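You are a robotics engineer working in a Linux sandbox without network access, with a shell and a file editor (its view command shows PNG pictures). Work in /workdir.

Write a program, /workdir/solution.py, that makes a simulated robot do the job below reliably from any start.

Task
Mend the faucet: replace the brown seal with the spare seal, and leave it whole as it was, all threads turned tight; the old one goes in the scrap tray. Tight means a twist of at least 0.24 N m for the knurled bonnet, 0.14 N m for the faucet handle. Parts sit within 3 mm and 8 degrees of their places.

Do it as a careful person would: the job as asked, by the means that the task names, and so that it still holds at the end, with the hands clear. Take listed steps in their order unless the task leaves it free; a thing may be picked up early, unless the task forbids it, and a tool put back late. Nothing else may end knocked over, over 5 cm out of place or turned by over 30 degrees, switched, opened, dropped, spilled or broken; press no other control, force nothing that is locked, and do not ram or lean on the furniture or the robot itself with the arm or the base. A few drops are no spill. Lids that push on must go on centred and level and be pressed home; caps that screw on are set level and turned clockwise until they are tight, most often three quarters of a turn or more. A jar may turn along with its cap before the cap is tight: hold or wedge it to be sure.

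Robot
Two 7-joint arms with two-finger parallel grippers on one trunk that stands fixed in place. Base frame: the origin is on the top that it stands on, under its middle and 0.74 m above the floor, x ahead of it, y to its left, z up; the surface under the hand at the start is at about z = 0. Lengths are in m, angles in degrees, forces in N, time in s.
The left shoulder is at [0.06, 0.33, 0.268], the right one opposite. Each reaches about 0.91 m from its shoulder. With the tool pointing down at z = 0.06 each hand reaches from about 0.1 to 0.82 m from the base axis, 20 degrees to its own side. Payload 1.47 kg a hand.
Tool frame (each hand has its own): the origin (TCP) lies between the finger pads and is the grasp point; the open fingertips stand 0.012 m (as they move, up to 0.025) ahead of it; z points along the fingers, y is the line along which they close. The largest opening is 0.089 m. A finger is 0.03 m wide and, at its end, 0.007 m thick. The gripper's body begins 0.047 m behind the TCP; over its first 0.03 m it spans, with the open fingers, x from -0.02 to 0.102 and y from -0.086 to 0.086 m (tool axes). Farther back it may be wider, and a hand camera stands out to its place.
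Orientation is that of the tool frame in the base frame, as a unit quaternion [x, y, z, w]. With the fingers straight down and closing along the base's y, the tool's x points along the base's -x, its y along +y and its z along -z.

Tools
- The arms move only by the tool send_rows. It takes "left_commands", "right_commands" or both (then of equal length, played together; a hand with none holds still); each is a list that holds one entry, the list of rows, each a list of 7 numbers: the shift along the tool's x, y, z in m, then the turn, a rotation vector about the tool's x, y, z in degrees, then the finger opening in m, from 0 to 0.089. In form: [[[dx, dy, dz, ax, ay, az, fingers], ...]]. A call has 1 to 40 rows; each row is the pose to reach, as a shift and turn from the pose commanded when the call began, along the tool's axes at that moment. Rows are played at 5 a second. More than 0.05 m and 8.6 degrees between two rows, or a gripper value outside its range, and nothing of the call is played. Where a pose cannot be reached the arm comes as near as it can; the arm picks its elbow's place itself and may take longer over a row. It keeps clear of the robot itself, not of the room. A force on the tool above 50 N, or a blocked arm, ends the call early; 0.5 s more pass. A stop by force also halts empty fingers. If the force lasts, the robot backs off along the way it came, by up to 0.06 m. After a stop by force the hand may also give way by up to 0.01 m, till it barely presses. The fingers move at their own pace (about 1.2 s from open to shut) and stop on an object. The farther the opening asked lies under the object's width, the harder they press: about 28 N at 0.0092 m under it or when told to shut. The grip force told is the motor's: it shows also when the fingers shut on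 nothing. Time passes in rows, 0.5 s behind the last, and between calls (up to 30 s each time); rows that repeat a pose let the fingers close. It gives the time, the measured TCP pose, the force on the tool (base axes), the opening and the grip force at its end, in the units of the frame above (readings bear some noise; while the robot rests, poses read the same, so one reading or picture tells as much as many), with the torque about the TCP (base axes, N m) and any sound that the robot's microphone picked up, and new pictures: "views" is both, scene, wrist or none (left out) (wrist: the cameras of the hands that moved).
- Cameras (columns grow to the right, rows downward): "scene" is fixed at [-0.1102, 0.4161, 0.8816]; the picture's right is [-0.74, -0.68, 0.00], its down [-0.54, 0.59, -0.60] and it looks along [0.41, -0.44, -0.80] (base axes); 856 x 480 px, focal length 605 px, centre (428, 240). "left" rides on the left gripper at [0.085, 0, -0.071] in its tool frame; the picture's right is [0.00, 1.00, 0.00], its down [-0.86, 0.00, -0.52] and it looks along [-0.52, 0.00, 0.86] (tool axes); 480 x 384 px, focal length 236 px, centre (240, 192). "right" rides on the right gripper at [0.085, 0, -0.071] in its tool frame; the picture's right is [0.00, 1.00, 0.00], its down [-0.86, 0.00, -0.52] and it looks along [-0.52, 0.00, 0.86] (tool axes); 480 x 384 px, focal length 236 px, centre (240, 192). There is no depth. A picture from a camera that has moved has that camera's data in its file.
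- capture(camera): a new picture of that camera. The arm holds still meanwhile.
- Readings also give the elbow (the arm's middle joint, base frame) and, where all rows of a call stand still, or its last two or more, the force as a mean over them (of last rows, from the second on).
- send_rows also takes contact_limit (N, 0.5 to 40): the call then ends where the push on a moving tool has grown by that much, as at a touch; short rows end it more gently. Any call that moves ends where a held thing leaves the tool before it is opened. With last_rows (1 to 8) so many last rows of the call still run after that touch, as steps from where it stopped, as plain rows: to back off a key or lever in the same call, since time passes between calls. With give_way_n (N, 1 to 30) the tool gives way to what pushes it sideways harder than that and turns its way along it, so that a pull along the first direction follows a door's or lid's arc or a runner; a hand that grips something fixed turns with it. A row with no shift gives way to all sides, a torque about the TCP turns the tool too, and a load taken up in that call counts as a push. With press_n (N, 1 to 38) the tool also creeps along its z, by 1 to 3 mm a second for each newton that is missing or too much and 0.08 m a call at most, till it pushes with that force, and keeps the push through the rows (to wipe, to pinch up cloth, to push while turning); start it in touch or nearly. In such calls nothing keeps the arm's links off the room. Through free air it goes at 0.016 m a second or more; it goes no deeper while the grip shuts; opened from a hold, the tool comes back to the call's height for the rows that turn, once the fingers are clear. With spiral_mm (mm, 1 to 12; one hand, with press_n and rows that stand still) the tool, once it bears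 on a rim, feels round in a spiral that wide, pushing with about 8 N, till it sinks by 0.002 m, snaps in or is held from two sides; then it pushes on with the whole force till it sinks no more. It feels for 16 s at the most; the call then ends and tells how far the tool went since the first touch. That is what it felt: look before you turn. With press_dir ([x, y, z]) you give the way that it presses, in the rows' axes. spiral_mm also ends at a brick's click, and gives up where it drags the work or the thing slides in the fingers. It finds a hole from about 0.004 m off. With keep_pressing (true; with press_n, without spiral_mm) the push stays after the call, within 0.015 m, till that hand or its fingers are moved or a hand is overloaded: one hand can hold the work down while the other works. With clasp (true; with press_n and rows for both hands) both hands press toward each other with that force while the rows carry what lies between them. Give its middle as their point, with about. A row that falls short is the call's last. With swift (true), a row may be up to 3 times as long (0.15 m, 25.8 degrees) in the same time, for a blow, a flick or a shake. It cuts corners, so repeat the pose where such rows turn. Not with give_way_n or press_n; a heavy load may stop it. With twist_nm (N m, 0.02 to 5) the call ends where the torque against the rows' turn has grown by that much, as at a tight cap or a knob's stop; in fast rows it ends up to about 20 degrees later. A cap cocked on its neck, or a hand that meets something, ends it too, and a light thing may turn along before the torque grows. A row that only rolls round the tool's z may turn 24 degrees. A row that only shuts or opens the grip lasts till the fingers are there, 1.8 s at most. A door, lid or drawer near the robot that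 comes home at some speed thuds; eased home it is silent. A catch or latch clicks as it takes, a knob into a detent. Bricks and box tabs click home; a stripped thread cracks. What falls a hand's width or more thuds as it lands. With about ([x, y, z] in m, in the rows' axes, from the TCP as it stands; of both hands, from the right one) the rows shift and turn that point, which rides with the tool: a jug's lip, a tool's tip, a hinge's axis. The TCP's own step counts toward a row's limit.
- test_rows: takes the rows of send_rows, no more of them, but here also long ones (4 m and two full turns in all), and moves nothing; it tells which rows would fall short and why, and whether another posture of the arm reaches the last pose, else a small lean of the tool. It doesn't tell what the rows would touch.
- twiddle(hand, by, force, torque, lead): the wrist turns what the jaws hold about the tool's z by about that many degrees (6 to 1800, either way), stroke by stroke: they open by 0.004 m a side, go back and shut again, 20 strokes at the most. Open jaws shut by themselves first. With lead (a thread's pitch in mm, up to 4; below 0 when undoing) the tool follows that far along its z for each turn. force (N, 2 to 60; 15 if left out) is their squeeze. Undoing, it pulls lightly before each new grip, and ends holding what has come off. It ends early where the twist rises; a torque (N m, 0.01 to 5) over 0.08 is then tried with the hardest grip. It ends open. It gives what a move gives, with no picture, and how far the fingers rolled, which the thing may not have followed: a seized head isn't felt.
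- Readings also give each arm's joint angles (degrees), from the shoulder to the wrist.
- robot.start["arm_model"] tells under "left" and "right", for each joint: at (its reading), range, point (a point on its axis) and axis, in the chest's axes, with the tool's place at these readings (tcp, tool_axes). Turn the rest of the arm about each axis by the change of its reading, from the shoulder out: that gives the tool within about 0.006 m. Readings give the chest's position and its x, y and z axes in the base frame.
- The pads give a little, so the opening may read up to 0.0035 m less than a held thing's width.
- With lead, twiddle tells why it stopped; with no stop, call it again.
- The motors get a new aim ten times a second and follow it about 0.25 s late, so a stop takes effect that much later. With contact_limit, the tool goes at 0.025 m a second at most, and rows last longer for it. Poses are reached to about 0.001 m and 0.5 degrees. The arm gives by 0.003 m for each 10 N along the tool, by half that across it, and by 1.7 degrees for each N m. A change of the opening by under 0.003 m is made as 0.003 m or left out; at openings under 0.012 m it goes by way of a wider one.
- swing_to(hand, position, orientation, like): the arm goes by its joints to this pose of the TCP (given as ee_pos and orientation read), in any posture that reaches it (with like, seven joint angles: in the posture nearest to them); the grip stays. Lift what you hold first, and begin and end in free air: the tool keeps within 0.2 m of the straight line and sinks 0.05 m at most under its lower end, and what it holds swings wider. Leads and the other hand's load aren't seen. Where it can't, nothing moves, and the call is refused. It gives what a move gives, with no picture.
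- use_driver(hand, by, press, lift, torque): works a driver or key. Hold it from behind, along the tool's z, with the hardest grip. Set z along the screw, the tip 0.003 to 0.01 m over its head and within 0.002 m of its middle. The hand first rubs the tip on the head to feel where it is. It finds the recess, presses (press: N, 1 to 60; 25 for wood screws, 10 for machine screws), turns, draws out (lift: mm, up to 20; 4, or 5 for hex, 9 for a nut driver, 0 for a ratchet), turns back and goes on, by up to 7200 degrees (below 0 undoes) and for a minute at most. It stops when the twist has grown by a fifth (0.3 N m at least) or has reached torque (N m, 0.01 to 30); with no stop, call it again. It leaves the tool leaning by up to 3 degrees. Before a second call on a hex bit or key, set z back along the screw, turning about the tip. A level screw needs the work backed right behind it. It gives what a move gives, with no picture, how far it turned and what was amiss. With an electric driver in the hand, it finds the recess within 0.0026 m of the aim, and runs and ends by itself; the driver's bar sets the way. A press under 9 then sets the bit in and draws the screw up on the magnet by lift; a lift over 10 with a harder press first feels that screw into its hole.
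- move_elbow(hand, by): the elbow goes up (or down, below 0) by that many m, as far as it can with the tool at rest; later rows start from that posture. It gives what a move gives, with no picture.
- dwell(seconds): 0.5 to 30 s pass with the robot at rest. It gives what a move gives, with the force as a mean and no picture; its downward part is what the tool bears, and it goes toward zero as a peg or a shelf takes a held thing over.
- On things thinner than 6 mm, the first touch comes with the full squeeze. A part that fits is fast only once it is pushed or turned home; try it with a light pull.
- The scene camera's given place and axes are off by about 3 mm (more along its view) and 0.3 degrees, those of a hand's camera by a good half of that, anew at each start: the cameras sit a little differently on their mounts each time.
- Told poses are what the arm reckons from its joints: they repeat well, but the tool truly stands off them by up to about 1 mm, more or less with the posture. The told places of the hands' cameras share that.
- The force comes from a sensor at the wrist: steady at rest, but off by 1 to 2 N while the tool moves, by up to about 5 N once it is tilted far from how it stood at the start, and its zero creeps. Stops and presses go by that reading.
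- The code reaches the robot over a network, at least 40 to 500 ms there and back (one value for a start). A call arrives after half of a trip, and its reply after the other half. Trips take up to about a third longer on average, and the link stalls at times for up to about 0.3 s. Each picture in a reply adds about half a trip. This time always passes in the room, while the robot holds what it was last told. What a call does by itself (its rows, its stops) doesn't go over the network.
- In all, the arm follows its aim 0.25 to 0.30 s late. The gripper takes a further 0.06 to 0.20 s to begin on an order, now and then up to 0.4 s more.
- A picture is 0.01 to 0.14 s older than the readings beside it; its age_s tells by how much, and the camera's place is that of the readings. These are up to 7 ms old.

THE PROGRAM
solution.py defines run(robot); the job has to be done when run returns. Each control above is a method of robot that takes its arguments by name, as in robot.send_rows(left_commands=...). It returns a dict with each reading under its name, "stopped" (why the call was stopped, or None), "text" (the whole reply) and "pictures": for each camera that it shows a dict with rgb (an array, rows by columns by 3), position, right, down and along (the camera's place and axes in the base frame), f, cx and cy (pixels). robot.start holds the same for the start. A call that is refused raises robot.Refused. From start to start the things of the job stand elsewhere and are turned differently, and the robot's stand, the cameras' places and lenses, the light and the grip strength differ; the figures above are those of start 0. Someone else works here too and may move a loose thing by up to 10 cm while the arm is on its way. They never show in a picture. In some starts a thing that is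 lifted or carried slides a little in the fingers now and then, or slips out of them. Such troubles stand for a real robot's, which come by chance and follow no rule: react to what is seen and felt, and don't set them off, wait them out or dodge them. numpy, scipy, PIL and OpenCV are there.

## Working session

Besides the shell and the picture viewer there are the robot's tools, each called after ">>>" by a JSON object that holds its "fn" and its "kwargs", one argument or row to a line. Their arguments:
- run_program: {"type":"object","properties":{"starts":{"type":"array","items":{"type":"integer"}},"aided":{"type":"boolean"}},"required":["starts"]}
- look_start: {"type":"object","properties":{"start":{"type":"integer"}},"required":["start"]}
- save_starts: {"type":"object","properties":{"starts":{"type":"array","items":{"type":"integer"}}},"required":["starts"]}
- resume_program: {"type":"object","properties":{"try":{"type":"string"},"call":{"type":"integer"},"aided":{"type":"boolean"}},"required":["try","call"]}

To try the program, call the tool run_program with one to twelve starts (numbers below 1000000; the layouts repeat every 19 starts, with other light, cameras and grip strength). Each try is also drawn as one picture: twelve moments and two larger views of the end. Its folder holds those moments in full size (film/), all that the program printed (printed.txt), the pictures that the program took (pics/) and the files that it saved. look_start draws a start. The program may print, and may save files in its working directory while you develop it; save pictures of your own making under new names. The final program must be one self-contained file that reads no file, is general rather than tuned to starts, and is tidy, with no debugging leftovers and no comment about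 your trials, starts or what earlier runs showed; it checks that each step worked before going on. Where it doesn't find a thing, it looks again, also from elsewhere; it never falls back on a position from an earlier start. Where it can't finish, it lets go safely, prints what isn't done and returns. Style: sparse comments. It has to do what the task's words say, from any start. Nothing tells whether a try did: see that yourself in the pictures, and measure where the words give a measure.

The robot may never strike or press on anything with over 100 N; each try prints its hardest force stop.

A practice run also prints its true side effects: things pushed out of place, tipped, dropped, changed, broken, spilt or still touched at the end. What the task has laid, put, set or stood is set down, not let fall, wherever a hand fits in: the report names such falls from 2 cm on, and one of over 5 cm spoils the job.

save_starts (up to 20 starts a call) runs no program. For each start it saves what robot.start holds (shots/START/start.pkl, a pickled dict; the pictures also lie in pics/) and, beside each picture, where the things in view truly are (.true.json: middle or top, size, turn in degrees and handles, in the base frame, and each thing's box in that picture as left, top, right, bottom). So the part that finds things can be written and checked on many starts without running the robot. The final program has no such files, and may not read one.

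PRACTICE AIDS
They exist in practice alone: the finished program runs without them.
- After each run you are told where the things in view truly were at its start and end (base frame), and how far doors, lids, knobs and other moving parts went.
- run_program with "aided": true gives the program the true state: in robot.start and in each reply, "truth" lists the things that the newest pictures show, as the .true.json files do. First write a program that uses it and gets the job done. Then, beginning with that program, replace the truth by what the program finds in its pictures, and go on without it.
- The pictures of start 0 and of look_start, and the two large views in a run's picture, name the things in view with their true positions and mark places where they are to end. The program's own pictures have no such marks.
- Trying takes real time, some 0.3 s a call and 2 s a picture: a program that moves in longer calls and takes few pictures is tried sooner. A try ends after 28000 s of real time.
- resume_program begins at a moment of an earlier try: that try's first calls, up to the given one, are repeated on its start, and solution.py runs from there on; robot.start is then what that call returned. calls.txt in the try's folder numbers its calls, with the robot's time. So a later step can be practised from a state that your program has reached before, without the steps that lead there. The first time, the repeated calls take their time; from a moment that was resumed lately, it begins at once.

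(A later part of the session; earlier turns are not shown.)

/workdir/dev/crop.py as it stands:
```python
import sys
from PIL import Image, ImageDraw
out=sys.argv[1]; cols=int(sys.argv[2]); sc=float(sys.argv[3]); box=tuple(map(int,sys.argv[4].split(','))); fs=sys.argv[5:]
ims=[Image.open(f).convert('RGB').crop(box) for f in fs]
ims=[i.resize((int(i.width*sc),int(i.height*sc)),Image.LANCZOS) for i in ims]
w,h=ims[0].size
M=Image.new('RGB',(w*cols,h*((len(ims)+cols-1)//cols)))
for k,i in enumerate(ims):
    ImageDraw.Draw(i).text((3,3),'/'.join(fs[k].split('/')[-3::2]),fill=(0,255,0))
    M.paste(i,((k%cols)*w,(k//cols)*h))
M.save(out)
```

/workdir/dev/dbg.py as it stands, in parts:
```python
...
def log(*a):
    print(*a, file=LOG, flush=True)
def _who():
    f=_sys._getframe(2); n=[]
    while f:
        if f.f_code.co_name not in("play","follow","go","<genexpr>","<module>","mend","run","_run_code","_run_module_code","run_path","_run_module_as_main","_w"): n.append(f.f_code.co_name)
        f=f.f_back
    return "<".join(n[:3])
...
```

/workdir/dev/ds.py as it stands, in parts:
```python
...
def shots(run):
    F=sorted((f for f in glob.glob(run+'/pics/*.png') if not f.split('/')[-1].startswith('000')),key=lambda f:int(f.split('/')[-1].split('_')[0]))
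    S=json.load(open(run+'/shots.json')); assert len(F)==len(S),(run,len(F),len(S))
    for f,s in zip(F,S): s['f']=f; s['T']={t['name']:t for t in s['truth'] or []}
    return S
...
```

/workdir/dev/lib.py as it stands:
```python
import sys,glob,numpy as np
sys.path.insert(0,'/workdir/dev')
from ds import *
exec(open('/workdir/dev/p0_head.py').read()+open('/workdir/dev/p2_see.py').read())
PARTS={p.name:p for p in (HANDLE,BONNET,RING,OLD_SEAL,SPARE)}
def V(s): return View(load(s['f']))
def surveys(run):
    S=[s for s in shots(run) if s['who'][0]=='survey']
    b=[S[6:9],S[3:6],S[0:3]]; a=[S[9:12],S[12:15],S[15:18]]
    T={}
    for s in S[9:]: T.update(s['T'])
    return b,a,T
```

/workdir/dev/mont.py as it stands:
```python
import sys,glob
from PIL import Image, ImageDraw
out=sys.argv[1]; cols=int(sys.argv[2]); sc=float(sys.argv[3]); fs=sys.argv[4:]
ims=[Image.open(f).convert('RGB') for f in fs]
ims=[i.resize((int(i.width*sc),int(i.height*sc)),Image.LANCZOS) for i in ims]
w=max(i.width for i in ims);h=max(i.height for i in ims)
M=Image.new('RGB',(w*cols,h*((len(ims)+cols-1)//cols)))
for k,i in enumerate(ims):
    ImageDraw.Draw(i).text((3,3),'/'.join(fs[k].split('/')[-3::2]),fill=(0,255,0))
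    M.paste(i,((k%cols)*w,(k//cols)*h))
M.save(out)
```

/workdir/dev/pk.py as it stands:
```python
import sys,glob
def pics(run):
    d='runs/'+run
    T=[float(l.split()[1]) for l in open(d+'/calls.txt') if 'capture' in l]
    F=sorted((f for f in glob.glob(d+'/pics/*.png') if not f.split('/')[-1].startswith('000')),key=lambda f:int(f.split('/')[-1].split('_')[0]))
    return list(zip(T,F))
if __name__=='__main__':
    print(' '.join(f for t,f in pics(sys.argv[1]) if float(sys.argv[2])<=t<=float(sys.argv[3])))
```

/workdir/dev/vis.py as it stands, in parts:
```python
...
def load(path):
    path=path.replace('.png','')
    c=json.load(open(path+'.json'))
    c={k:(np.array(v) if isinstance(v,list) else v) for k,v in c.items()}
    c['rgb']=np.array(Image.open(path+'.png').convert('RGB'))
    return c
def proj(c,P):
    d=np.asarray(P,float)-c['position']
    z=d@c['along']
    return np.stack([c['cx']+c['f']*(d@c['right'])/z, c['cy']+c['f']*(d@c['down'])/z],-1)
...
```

>>> {"fn": "run_program", "kwargs": {
  "starts": [240,241,242,243,244,245,246,247],
  "aided": true
}}

```text
start 240: the program ran to its end; ended at 1777 s after 924 calls; force stops 0; side effects: none; picture: runs/037_start240/film.png
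truly, at the start (base frame, m): spare seal middle [0.375, 0.146, 0.005], turned -59.0 degrees; knurled bonnet middle [0.27, 0.045, 0.08], turned -90.0 degrees; faucet handle middle [0.27, 0.045, 0.14], turned -90.0 degrees; scrap top [0.29, -0.255, 0.004], turned -90.0 degrees; faucet leaflet middle [0.547, 0.103, 0.133], turned -93.0 degrees; scrap tray middle [0.29, -0.255, 0.01], turned -90.0 degrees
truly, at the end (base frame, m): knurled bonnet middle [0.27, 0.045, 0.08], turned -23.0 degrees; faucet handle middle [0.27, 0.045, 0.14], turned -26.0 degrees; brown seal middle [0.3, -0.261, 0.009], turned -93.0 degrees; scrap top [0.296, -0.256, 0.004], turned -93.0 degrees; scrap tray middle [0.296, -0.256, 0.01], turned -93.0 degrees
The faucet is mended.

start 241: the program ran to its end; ended at 1341 s after 671 calls; force stops 1, the hardest at 50 N; side effects: none; picture: runs/037_start241/film.png
truly, at the start (base frame, m): spare seal middle [0.301, 0.049, 0.015], turned -135.0 degrees; knurled bonnet middle [0.27, -0.055, 0.08], turned -90.0 degrees; faucet handle middle [0.27, -0.055, 0.14], turned -90.0 degrees; scrap top [0.29, -0.355, 0.004], turned -90.0 degrees; faucet leaflet middle [0.564, 0.014, 0.133], turned -96.0 degrees; scrap tray middle [0.29, -0.355, 0.01], turned -90.0 degrees
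truly, at the end (base frame, m): knurled bonnet middle [0.27, -0.055, 0.081], turned 10.0 degrees; faucet handle middle [0.27, -0.055, 0.14], turned -108.0 degrees; brown seal middle [0.29, -0.36, 0.009], turned -90.0 degrees; scrap top [0.29, -0.355, 0.004], turned -90.0 degrees; scrap tray middle [0.29, -0.355, 0.01], turned -90.0 degrees
The faucet is mended.

start 242: the program ran to its end; ended at 1237 s after 613 calls; force stops 0; side effects: none; picture: runs/037_start242/film.png
truly, at the start (base frame, m): spare seal middle [0.31, 0.078, 0.005], turned -45.0 degrees; knurled bonnet middle [0.22, -0.055, 0.08], turned -90.0 degrees; faucet handle middle [0.22, -0.055, 0.14], turned -90.0 degrees; scrap top [0.24, -0.355, 0.004], turned -90.0 degrees; faucet leaflet middle [0.565, -0.001, 0.133], turned -90.0 degrees; scrap tray middle [0.24, -0.355, 0.01], turned -90.0 degrees
truly, at the end (base frame, m): knurled bonnet middle [0.22, -0.055, 0.081], turned 104.0 degrees; faucet handle middle [0.22, -0.055, 0.14], turned -139.0 degrees; brown seal middle [0.244, -0.355, 0.009], turned -120.0 degrees; scrap top [0.24, -0.355, 0.004], turned -90.0 degrees; scrap tray middle [0.24, -0.355, 0.01], turned -90.0 degrees
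The faucet is mended.

start 243: the program ran to its end; ended at 1937 s after 928 calls; force stops 0; side effects: none; picture: runs/037_start243/film.png
truly, at the start (base frame, m): spare seal middle [0.035, 0.126, 0.005], turned -138.0 degrees; knurled bonnet middle [0.22, -0.005, 0.08], turned -90.0 degrees; faucet handle middle [0.22, -0.005, 0.14], turned -90.0 degrees; scrap top [0.24, -0.305, 0.004], turned -90.0 degrees; faucet leaflet middle [0.503, 0.028, 0.133], turned -109.0 degrees; scrap tray middle [0.24, -0.305, 0.01], turned -90.0 degrees
truly, at the end (base frame, m): knurled bonnet middle [0.22, -0.005, 0.081], turned 177.0 degrees; faucet handle middle [0.22, -0.005, 0.14], turned -81.0 degrees; tin beaker middle [0.33, 0.85, 0.058], turned -90.0 degrees; scrap tray middle [0.24, -0.305, 0.01], turned -90.0 degrees
Not done: put the brown seal in the scrap tray.

start 244: the program ran to its end; ended at 1620 s after 888 calls; force stops 0; side effects: bt worn was dropped, not set down; picture: runs/037_start244/film.png
truly, at the start (base frame, m): spare seal middle [0.3, 0.315, 0.015], turned -34.0 degrees; knurled bonnet middle [0.27, 0.045, 0.08], turned -90.0 degrees; faucet handle middle [0.27, 0.045, 0.14], turned -90.0 degrees; scrap top [0.29, -0.255, 0.004], turned -90.0 degrees; faucet leaflet middle [0.542, -0.022, 0.133], turned -99.0 degrees; scrap tray middle [0.29, -0.255, 0.01], turned -90.0 degrees
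truly, at the end (base frame, m): scrap top [0.29, -0.255, 0.004], turned -90.0 degrees; scrap tray middle [0.29, -0.255, 0.01], turned -90.0 degrees
Stopped: the white pressure ring was not found.
Not done: put the white pressure ring on, put the knurled bonnet on, put the faucet handle on, put the brown seal in the scrap tray.

start 245: the program ran to its end; ended at 1346 s after 708 calls; force stops 0; side effects: none; picture: runs/037_start245/film.png
truly, at the start (base frame, m): spare seal middle [0.219, 0.218, 0.005], turned 44.0 degrees; knurled bonnet middle [0.27, 0.095, 0.08], turned -90.0 degrees; faucet handle middle [0.27, 0.095, 0.14], turned -90.0 degrees; scrap top [0.29, -0.205, 0.004], turned -90.0 degrees; faucet leaflet middle [0.571, 0.0, 0.133], turned -94.0 degrees
truly, at the end (base frame, m): knurled bonnet middle [0.27, 0.095, 0.081], turned 165.0 degrees; faucet handle middle [0.27, 0.095, 0.14], turned 67.0 degrees; brown seal middle [0.29, -0.205, 0.009], turned -90.0 degrees; scrap top [0.29, -0.205, 0.004], turned -90.0 degrees
The faucet is mended.

start 246: the program ran to its end; ended at 949 s after 508 calls; force stops 0; side effects: none; picture: runs/037_start246/film.png
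truly, at the start (base frame, m): spare seal middle [0.095, 0.205, 0.005], turned -105.0 degrees; knurled bonnet middle [0.27, -0.105, 0.08], turned -90.0 degrees; faucet handle middle [0.27, -0.105, 0.14], turned -90.0 degrees; scrap top [0.29, -0.405, 0.004], turned -90.0 degrees; faucet leaflet middle [0.55, 0.028, 0.133], turned -77.0 degrees
truly, at the end (base frame, m): knurled bonnet middle [0.27, -0.105, 0.081], turned 88.0 degrees; faucet handle middle [0.27, -0.105, 0.14], turned -108.0 degrees; brown seal middle [0.29, -0.405, 0.009], turned -143.0 degrees; scrap top [0.29, -0.405, 0.004], turned -90.0 degrees; tin beaker middle [0.38, 0.75, 0.058], turned -90.0 degrees; scrap tray middle [0.29, -0.405, 0.01], turned -90.0 degrees; bath cover middle [0.245, 0.79, 0.017], turned -90.0 degrees; tin beaker middle [0.38, 0.845, 0.058], turned -90.0 degrees
The faucet is mended.

start 247: the program ran to its end; ended at 1953 s after 1030 calls; force stops 0; side effects: bt worn was dropped, not set down; picture: runs/037_start247/film.png
truly, at the start (base frame, m): spare seal middle [0.264, 0.3, 0.015], turned -166.0 degrees; knurled bonnet middle [0.27, 0.045, 0.08], turned -90.0 degrees; faucet handle middle [0.27, 0.045, 0.14], turned -90.0 degrees; scrap top [0.29, -0.255, 0.004], turned -90.0 degrees; faucet leaflet middle [0.512, 0.123, 0.133], turned -77.0 degrees
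truly, at the end (base frame, m): knurled bonnet middle [0.27, 0.045, 0.081], turned 18.0 degrees; faucet handle middle [0.27, 0.045, 0.14], turned -103.0 degrees; brown seal middle [0.289, 0.05, 0.011], turned 129.0 degrees; scrap top [0.29, -0.255, 0.004], turned -90.0 degrees; scrap tray middle [0.29, -0.255, 0.01], turned -90.0 degrees
Not done: put the brown seal in the scrap tray.
```

```bash
cd /workdir; python3 dev/ov.py runs/037_*
```

```text
start240 1776 fa0.53 fa0.55 shift 103:SLIP 123:no-spa0.23 survey 191:spa0.86@233,166,12/lie shift 243:spa0.86@234,-104,12/lie shift 276:SHORT@_sab_play<set_down<shi 281:SHORT@_sab_play<to_height<sw 494:SABdropknurl[138,120,50] fNone shift 528:SABdropknurl[138,120,96] 546:knu0.62@112,127,17/lie shift 614:knu0.62@325,-144,17/lie shift 669:knu0.57@317,-146,17/lie shift f-0.1 f-0.2 f4.4 tw0.42 f0.1 1114:SABdropfauce[270,45,226] fNone survey 1183:no-fau0.16 1205:fau0.67@270,118,15/lie shift 1236:SABdropfauce[284,-114,38] 1254:fau0.75@306,-101,15/lie shift 1266:SHORT@_sab_play<to_height<to 1284:fau0.76@306,-101,15/lie shift 1329:fau0.82@347,-102,15/lie shift 1363:SHORT@_sab_play<set_down<shi 1384:SLIP fNone 1411:no-fau0.20 survey 1472:no-fau0.16 1486:SHORT@_sab_play<to_height<sw 1498:SHORT@_sab_play<to_height<sw 1503:fau0.67@204,-188,15/lie shift 1537:fau0.69@204,-188,15/lie shift 1556:SHORT@_sab_play<to_height<sw 1565:SHORT@_sab_play<to_height<sw 1578:fau0.70@204,-187,15/lie shift f3.3 tw0.23 f-1.0 
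start241 1340 shift 106:SABdropspare[250,90,112] 125:no-spa0.15 survey shift 288:SABdropfauce[270,-204,92] fNone shift 320:SABdropfauce[270,-204,77] shift 479:SABdropwhite[378,108,57] fNone 508:whi0.94@380,92,4/up shift 656:bro0.70@293,-359,4/up 704:pushFAILx0t0 746:SLIP DROP@push_on f27.8 f-0.1 f-0.1 894:SABmoveknurl 913:no-knu0.16 survey 973:no-knu0.27 999:knu0.83@133,119,16/up shift 1035:FORCESTOP@_sab_play<to_height<to f4.4 tw0.46 f-0.2 f3.3 tw0.2 f-1.2 
start242 1237 shift 369:SABdropwhite[378,60,20] fNone shift 422:no-whi0.09 survey 484:no-whi0.22 509:whi0.90@328,3,4/up shift 527:SABdropwhite[353,31,112] 551:no-whi0.12 survey 614:no-whi0.22 640:whi0.91@373,-29,4/up shift 765:SABdropbrown[245,-355,54] fNone f-0.2 f-0.1 f4.4 tw0.46 f0.0 f3.4 tw0.24 f-1.0 
start243 1936 shift 313:SABdropknurl[288,-144,54] fNone shift 378:SABdropwhite[324,162,15] fNone shift 496:SABdropbrown[226,-81,167] fNone 537:no-bro0.38 survey 579:SHORT@_sab_play<to_height<sw 595:no-bro0.11 629:bro0.71@338,-125,12/lie shift 680:bro0.70@338,-128,12/lie shift 743:bro0.69@338,-131,12/lie shift 812:bro0.69@337,-131,12/lie survey 857:SHORT@_sab_play<to_height<sw 873:no-bro0.10 908:bro0.69@337,-131,12/lie 936:no-bro0.24 959:no-bro0.38 survey 1001:SHORT@_sab_play<to_height<sw 1016:no-bro0.09 1043:no-bro0.38 1071:no-bro0.39 1095:no-bro0.37 1099:SHORT@_sab_play<to_height<sw 1124:no-bro0.22 1152:no-bro0.35 1172:no-bro0.41 1197:no-bro0.18 1229:no-bro0.33 1252:no-bro0.36 f0.2 f0.1 1384:SABmoveknurl 1400:knu0.71@287,-144,16/up shift 1423:SABdropknurl[286,-148,119] 1442:knu0.58@314,-134,17/lie shift 1502:knu0.60@351,133,17/lie shift 1550:knu0.58@348,130,17/lie shift f4.7 tw0.42 f0.4 f3.9 tw0.21 f-0.8 
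start244 1620 shift shift shift 389:SABdropwhite[378,210,12] fNone shift 490:SABdropbrown[270,44,117] f11.6 524:SABdropbrown[275,-41,167] fNone 564:no-bro0.23 survey 610:no-bro0.30 629:no-bro0.39 651:no-bro0.38 680:no-bro0.17 survey 728:SHORT@_sab_play<to_height<sw 737:no-bro0.38 756:no-bro0.29 784:no-bro0.33 806:no-bro0.36 834:no-bro0.37 853:no-bro0.43 874:no-bro0.36 899:no-bro0.41 921:no-bro0.25 940:no-bro0.35 f0.4 1042:SLIP fNone survey 1105:no-whi0.23 1128:whi0.91@340,193,4/up shift shift shift survey 1271:no-whi0.24 1293:whi0.91@340,193,4/up 1317:no-whi0.32 1334:no-whi0.28 survey 1385:no-whi0.23 1407:whi0.91@340,194,4/up 1430:no-whi0.21 1456:no-whi0.24 1478:no-whi0.32 1497:no-whi0.32 1529:no-whi0.21 1556:no-whi0.11 1579:no-whi0.11 1608:no-whi0.26 
start245 1346 shift 95:SABdropspare[186,-24,23] shift f0.0 f0.0 571:SABdropknurl[197,-91,190] fNone 600:no-knu0.13 survey 661:no-knu0.16 687:knu0.56@210,-120,17/lie shift 714:SABdropknurl[372,-156,40] shift f4.6 tw0.36 f0.0 f3.8 989:SABdropfauce[270,95,157] DROP@screw_tight f-0.3 1075:SABmovefauce 1087:no-fau0.36 survey 1146:no-fau0.20 1167:fau0.74@187,-24,35/up shift f3.8 tw0.21 f-1.4 
start246 949 shift shift 350:SABdropwhite[132,120,61] fNone shift 451:SABdropbrown[270,-106,125] f18.5 f0.0 f0.0 f4.5 tw0.39 f0.0 f3.3 tw0.24 f-1.1 
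start247 1953 shift 290:SLIP fNone shift 337:no-knu0.12 survey 397:knu0.85@412,-124,16/up shift 463:SABdropwhite[372,-204,16] fNone shift 569:SLIP f33.0 594:SABdropbrown[279,-85,167] fNone 632:no-bro0.29 survey 678:no-bro0.31 696:no-bro0.37 726:no-bro0.24 744:no-bro0.36 survey 794:SHORT@_sab_play<to_height<sw 803:no-bro0.38 823:no-bro0.30 850:no-bro0.34 872:no-bro0.39 894:no-bro0.37 913:no-bro0.38 942:no-bro0.23 960:no-bro0.35 984:no-bro0.39 1010:no-bro0.40 1056:SLIP DROP@push_on f27.9 1129:SLIP DROP@push_on f27.9 f0.0 1253:SLIP fNone 1267:SABmovewhite 1276:no-whi0.45 survey 1328:no-whi0.27 1351:whi0.72@347,-165,12/lie shift 1371:SABdropwhite[341,-162,111] 1388:no-whi0.30 survey 1439:no-whi0.28 1462:whi0.93@363,-241,4/up shift f0.0 f4.5 tw0.5 f0.2 1693:SABmovefauce 1711:no-fau0.20 ...
```

```bash
cd /workdir; sed -i 's/"_run_module_as_main","_w")/"_run_module_as_main","_w","_sab_play","_sab_take")/' dev/dbg.py; cat > dev/sh.sh <<'E'
awk -v a=$2 -v b=$3 '/^[0-9]/{t=$1} t>=a && t<=b' runs/$1/log.txt | sed -e 's/_sab_play<//; s/, /,/g; s/the force on the tool changed by a/STOP/; s/ F\[[^]]*\] t[^ ]*//' | grep -v "== inspect [a-z]\|# likely" | cut -c1-${4:-170}
E
sh dev/sh.sh 037_start241 998 1045; echo; sh dev/sh.sh 037_start243 628 682; echo;  sh dev/sh.sh 037_start244 1127 1165
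```

```text
999.2 l hover<inspect [129.4,126.1,139.8] y-90 w59.9 
  # find_loose knurled bonnet 0.83 [133.4,119.0,16.5] ax[0.0,0.0,1.0] lv0.0 n3 3.1s
== inspect -> 0.83 [133.4,119.0,16.5] ax[0.0,0.0,1.0] lv0.0
== shift knurled bonnet
1011.5 l shift<make_ready [133.1,118.9,110.2] y-15 w54.8 
1016.2 l to_height<touch [133.3,119.7,22.1] y-15 w54.8 STOP
1017.0 l to_height<seize [133.2,119.5,24.2] y-15 w54.8 
1018.9 l fingers<grip [133.2,118.9,24.7] y-15 w33.7 
1020.1 l to_height<touch [133.1,118.9,32.4] y-15 w33.7  | knurl [132,119,24] y90 t0
1028.8 l set_down<shift [155.4,102.3,119.1] y-90 w33.7  | knurl [155,103,111] y15 t0
1035.3 l to_height<touch [155.6,102.2,24.7] y-90 w33.7 the force on the tool passed its l | knurl [156,103,17] y15 t0
1037.0 l fingers<set_down [155.6,101.5,24.5] y-90 w50.3 
1039.2 l set_down<shift [155.7,102.1,65.0] y-90 w50.3 
== shift -> None
1041.1 l to_height<swing [155.8,102.3,280.1] y-90 w60.3 

629.5 r hover<inspect [333.2,-132.7,139.5] y-90 w59.7 
  # find_loose brown seal 0.71 [338.1,-125.4,11.5] ax[0.99,-0.1,0.0] lv0.0 n3 2.0s
== inspect -> 0.71 [338.1,-125.4,11.5] ax[0.99,-0.1,0.0] lv0.0
633.8 r fingers<locate_tray [333.1,-132.6,139.6] y-90 w88.7 
635.4 r to_height<swing [332.5,-132.5,279.9] y-90 w88.7 
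637.6 r swing<locate_tray<scrap [239.6,-304.9,299.5] y-45 w88.7 
  # find_tray 0.80 [240.0,-305.0,20.0] ax[1.0,0.0,0.0] lv0.0 0.6s
== shift brown seal
642.3 r shift<scrap [333.4,-125.1,110.3] y-6 w42.3 
646.7 r to_height<touch [333.2,-124.7,27.0] y-6 w42.9 STOP
647.6 r to_height<seize [333.2,-124.4,29.0] y-6 w42.3 
649.6 r fingers<grip [333.4,-124.9,29.4] y-6 w15.7  | brown [339,-126,11] y-96 t90
651.5 r fingers<seize [333.4,-124.9,29.3] y-6 w42.9 
656.7 r to_height<seize [332.8,-125.0,139.5] y-6 w42.9 
== shift -> None
659.1 r hover<inspect [338.4,-125.0,140.5] y0 w59.7 
  # find_loose brown seal 0.71 [338.7,-126.7,11.5] ax[0.99,-0.1,0.0] lv0.0 n1 0.6s
668.3 r hover<inspect [337.9,-125.8,139.9] y90 w59.7 
  # find_loose brown seal 0.68 [338.0,-128.6,11.5] ax[-0.99,0.16,0.0] lv0.0 n2 1.3s
671.4 r to_height<swing [338.0,-125.8,280.0] y90 w59.7 
677.0 r swing<hover<inspect [280.2,-99.6,300.6] y-0 w59.7 
680.7 r hover<inspect [338.3,-125.0,139.8] y-90 w59.7 
  # find_loose brown seal 0.70 [338.0,-128.1,11.5] ax[0.99,-0.1,0.0] lv0.0 n3 1.9s
== inspect -> 0.70 [338.0,-128.1,11.5] ax[0.99,-0.1,0.0] lv0.0

1128.2 l hover<inspect [339.4,192.2,139.7] y-90 w59.7 
  # find_loose white pressure ring 0.91 [339.9,193.3,4.0] ax[0.0,0.0,1.0] lv0.0 n3 2.0s
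== inspect -> 0.91 [339.9,193.3,4.0] ax[0.0,0.0,1.0] lv0.0
== shift white pressure ring
1139.7 l shift<make_ready [340.6,193.5,110.5] y-15 w42.4 
1143.8 l to_height<touch [339.4,193.2,34.1] y-15 w42.4 STOP
1144.7 l to_height<seize [340.1,194.0,36.2] y-15 w42.4 
1146.8 l fingers<grip [340.2,193.9,36.1] y-15 w0.0 
1148.6 l fingers<seize [340.2,193.9,36.1] y-15 w42.9 
1153.3 l to_height<seize [340.0,193.7,136.2] y-15 w42.9 
== shift -> None
1154.9 l hover<inspect [340.4,193.3,139.9] y-0 w59.9 
  # find_loose white pressure ring 0.92 [340.1,192.4,4.0] ax[0.0,0.0,1.0] lv0.0 n1 0.6s
== inspect -> 0.92 [340.1,192.4,4.0] ax[0.0,0.0,1.0] lv0.0
== shift white pressure ring
```

```bash
cd /workdir; sh dev/sh.sh 037_start244 1156 1215 | grep -E "STOP|grip|shift<"; python3 dev/mont.py pics/a.png 3 0.88 $(python3 dev/pk.py 037_start244 1105 1129 | cut -d' ' -f1-3) $(python3 dev/pk.py 037_start244 590 612| cut -d' ' -f1-3) $(python3 dev/pk.py 037_start247 655 680| cut -d' ' -f1-3); python3 - <<'E'
import json
for r,a,b in(('037_start244',524,700),('037_start247',594,700)):
    print(r,{tuple(t['centre'])+(t['tilt'],) for s in json.load(open(f'runs/{r}/shots.json')) if a<s['t']<b for t in s['truth'] if 'brown' in t['name']})
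E
```

```text
1165.3 l shift<make_ready [340.5,192.7,110.9] y-53 w42.9 
1166.3 l shift<make_ready [340.6,192.4,109.7] y-45 w42.9 
1170.5 l to_height<touch [340.5,191.6,33.9] y-45 w43.2 STOP
1173.5 l fingers<grip [340.1,192.6,35.9] y-45 w0.0 
1200.3 l shift<make_ready [339.9,193.2,110.4] y-75 w42.4 
1204.5 l to_height<touch [340.1,192.5,33.8] y-75 w42.4 STOP
1207.6 l fingers<grip [339.7,192.7,35.7] y-75 w0.0 
037_start244 {(0.284, 0.04, 0.011, 180)}
037_start247 {(0.289, 0.05, 0.011, 0)}
```

View /workdir/pics/a.png

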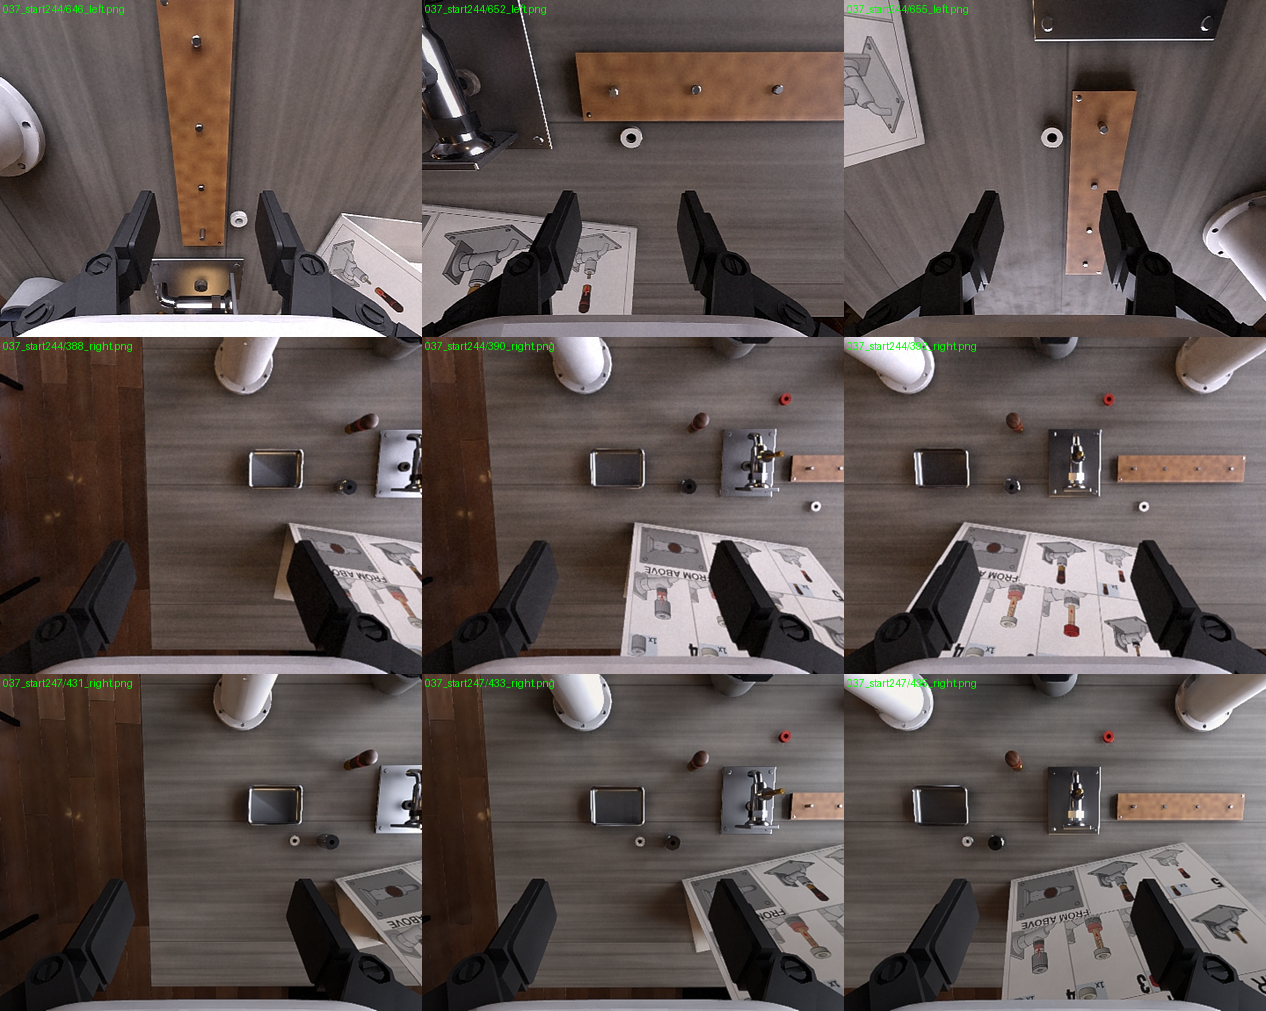

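```bash
cd /workdir; f(){ sh dev/sh.sh $1 $2 $3 210 | grep -v "find_loose\|hover<insp\|swing<\|<swing\|== shift ->"; }; f 037_start240 243 283; echo; f 037_start240 546 672; echo; f 037_start240 1254 1366
```

```text
== inspect -> 0.86 [234.1,-104.0,11.5] ax[0.0,1.0,0.0] lv0.0
== shift spare seal
252.6 l shift<make_ready [234.5,-115.5,110.6] y90 w42.9 
257.1 l to_height<touch [234.7,-114.8,28.0] y90 w42.9 STOP
257.9 l to_height<seize [234.3,-114.7,29.6] y90 w42.9 
260.0 l fingers<grip [234.3,-114.7,29.6] y90 w15.7  | spare [235,-102,11] y0 t90
261.1 l to_height<touch [234.6,-114.9,37.8] y90 w15.7  | spare [235,-103,19] y0 t90
267.8 l set_down<shift [345.1,-105.6,111.1] y-120 w15.7  | spare [354,-90,97] y128 t175
273.2 l to_height<touch [344.7,-106.1,26.4] y-120 w15.7 STOP | spare [354,-90,13] y128 t175
274.9 l fingers<set_down [345.0,-106.0,26.4] y-120 w38.7  | spare [355,-90,5] y129 t180
276.9 l set_down<shift [331.9,-128.1,44.8] y-120 w38.7 SHORT ,approached as far as the arm can: row 1 (row 1: the arm would meet t[56.8,64.3,34.0,64.9,-59.4,110.6,154.5]

== inspect -> 0.62 [112.0,127.1,17.3] ax[0.93,-0.36,0.0] lv0.0
== shift knurled bonnet
559.3 l shift<make_ready [110.7,127.3,109.8] y-21 w54.1 
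564.0 l to_height<touch [111.2,127.3,22.4] y-21 w54.1 STOP
564.9 l to_height<seize [111.3,127.1,24.2] y-21 w54.1 
566.8 l fingers<grip [111.4,126.8,24.6] y-21 w34.4 
568.1 l to_height<touch [111.4,126.5,32.9] y-21 w34.4 
577.1 l set_down<shift [310.7,-143.4,150.3] y-90 w34.4 
578.0 l set_down<shift [311.3,-144.0,121.5] y-90 w34.4 
584.0 l to_height<touch [312.4,-143.0,24.6] y-90 w34.4 STOP
585.7 l fingers<set_down [311.6,-144.1,24.5] y-90 w50.9 
588.0 l set_down<shift [311.4,-143.6,64.9] y-90 w50.9 
== inspect -> 0.62 [325.0,-144.5,17.3] ax[0.0,1.0,0.0] lv0.0
== shift knurled bonnet
624.2 l shift<make_ready [325.2,-145.3,109.7] y90 w54.7 
628.5 l to_height<touch [325.1,-145.3,21.8] y90 w54.7 
630.4 l fingers<grip [324.8,-146.5,24.4] y90 w33.9 
631.5 l to_height<touch [325.5,-145.2,29.4] y90 w33.9 
637.6 l set_down<shift [312.8,-143.3,119.1] y-90 w33.6 
643.6 l to_height<touch [312.6,-142.6,24.5] y-90 w33.6 STOP
645.2 l fingers<set_down [312.6,-142.6,24.4] y-90 w51.2 
647.5 l set_down<shift [312.0,-143.4,65.0] y-90 w51.2 
== inspect -> 0.57 [317.4,-146.4,17.3] ax[-0.0,-1.0,0.0] lv0.0
== shift knurled bonnet

== inspect -> 0.75 [306.0,-100.9,15.2] ax[-0.87,-0.5,0.0] lv0.0
== shift faucet handle
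1264.9 l shift<make_ready [276.2,-117.7,110.2] y30 w50.4 
1266.0 l to_height<touch [277.3,-117.1,105.4] y30 w50.4 SHORT ,approached as far as the arm can: row 2 (row 2: the arm would meet t[69.8,20.5,6.1,113.5,-36.0,60.5,-52.2]
1266.9 l to_height<seize [276.9,-117.4,107.6] y30 w50.4 
1268.2 l fingers<seize [277.0,-117.3,107.5] y30 w50.4 
1270.2 l to_height<seize [276.2,-118.0,140.6] y30 w50.4 
== inspect -> 0.76 [305.8,-101.3,15.2] ax[-0.87,-0.5,0.0] lv0.0
== shift faucet handle
1289.7 l shift<make_ready [284.2,-113.5,110.2] y-150 w50.4 
1294.0 l to_height<touch [284.2,-113.7,22.7] y-150 w50.4 
1296.1 l fingers<grip [284.0,-114.7,24.8] y-150 w30.1  | fauce [306,-102,14] y116 t87
1297.2 l to_height<touch [283.6,-113.6,29.4] y-150 w30.1  | fauce [305,-101,18] y116 t87
1299.7 l set_down<shift [335.2,-123.4,139.4] y-120 w30.1  | fauce [348,-101,129] y146 t87
1306.7 l to_height<touch [334.9,-123.6,24.9] y-120 w30.1 STOP | fauce [347,-102,14] y146 t87
1308.4 l fingers<set_down [334.9,-123.6,24.9] y-120 w46.1 
1310.7 l set_down<shift [335.5,-123.7,65.1] y-120 w46.1 
== inspect -> 0.82 [347.0,-102.2,15.2] ax[-0.45,-0.89,0.0] lv0.0
== shift faucet handle
1338.9 l shift<make_ready [331.2,-132.2,109.7] y63 w49.9 
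1343.4 l to_height<touch [331.5,-131.5,27.1] y63 w49.9 STOP
1344.3 l to_height<seize [330.6,-132.2,29.2] y63 w49.9 
1346.1 l fingers<grip [331.1,-132.1,29.3] y63 w30.4 
1347.2 l to_height<touch [331.3,-132.1,36.8] y63 w30.4  | fauce [348,-102,22] y146 t87
1354.0 l set_down<shift [348.0,-112.4,140.2] y-120 w30.4  | fauce [354,-101,105] y-87 t3
1358.6 l to_height<touch [347.3,-112.4,70.9] y-120 w30.4 STOP | fauce [353,-101,36] y-87 t3
1360.3 l fingers<set_down [347.3,-112.4,70.9] y-120 w46.1  | fauce [351,-101,35] y-87 t0
1363.4 l set_down<shift [335.1,-133.1,88.1] y-120 w46.1 SHORT ,approached as far as the arm can: row 1 (row 1: the arm would meet t[47.2,71.3,60.4,62.0,-78.9,126.3,155.9]
```

```bash
cd /workdir; cat > dev/t10.py <<'E'
from lib import *
from PIL import Image,ImageDraw
tiles=[]; F=np.array([.27,.045,0]); C=[]
for run in ('runs/037_start244','runs/037_start247'):
    for s in shots(run):
        if s['t']<600 or s['t']>1200: continue
        c=load(s['f']); d=c['position']-F; u=proj(c,F+[0,0,.03])
        if 50<u[0]<430 and 40<u[1]<215 and abs(d[1])>.12 and abs(d[0])<.1 and d[2]<.3: C.append((abs(d[1])/d[2],s['f'],c,u))
for k,f,c,u in sorted(C,key=lambda x:-x[0])[:4]:
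    r=75; u=np.round(u); im=Image.fromarray(c['rgb']).crop((u[0]-r,u[1]-r,u[0]+r,u[1]+r)).resize((600,600),Image.LANCZOS); D=ImageDraw.Draw(im)
    for x in np.arange(-.06,.081,.02):
        for z in np.arange(0,.121,.02):
            p=(proj(c,F+[x,0,z])-u+r)*4; D.ellipse([*(p-2),*(p+2)],fill=(255,0,0) if abs(x)<1e-6 or z==0 else (0,255,0))
    D.text((2,2),f'{f} {np.round(c["position"],2)}',fill=(255,255,0)); tiles.append(im)
M=Image.new('RGB',(1200,600))
for k,im in enumerate(tiles[:2]): M.paste(im,(k*600,0))
M.save('pics/a.png')
E
python3 dev/t10.py; python3 dev/crop.py pics/b.png 6 2 188,110,292,214 $(python3 dev/pk.py 037_start240 530 670)
```

```text
(no output)
```

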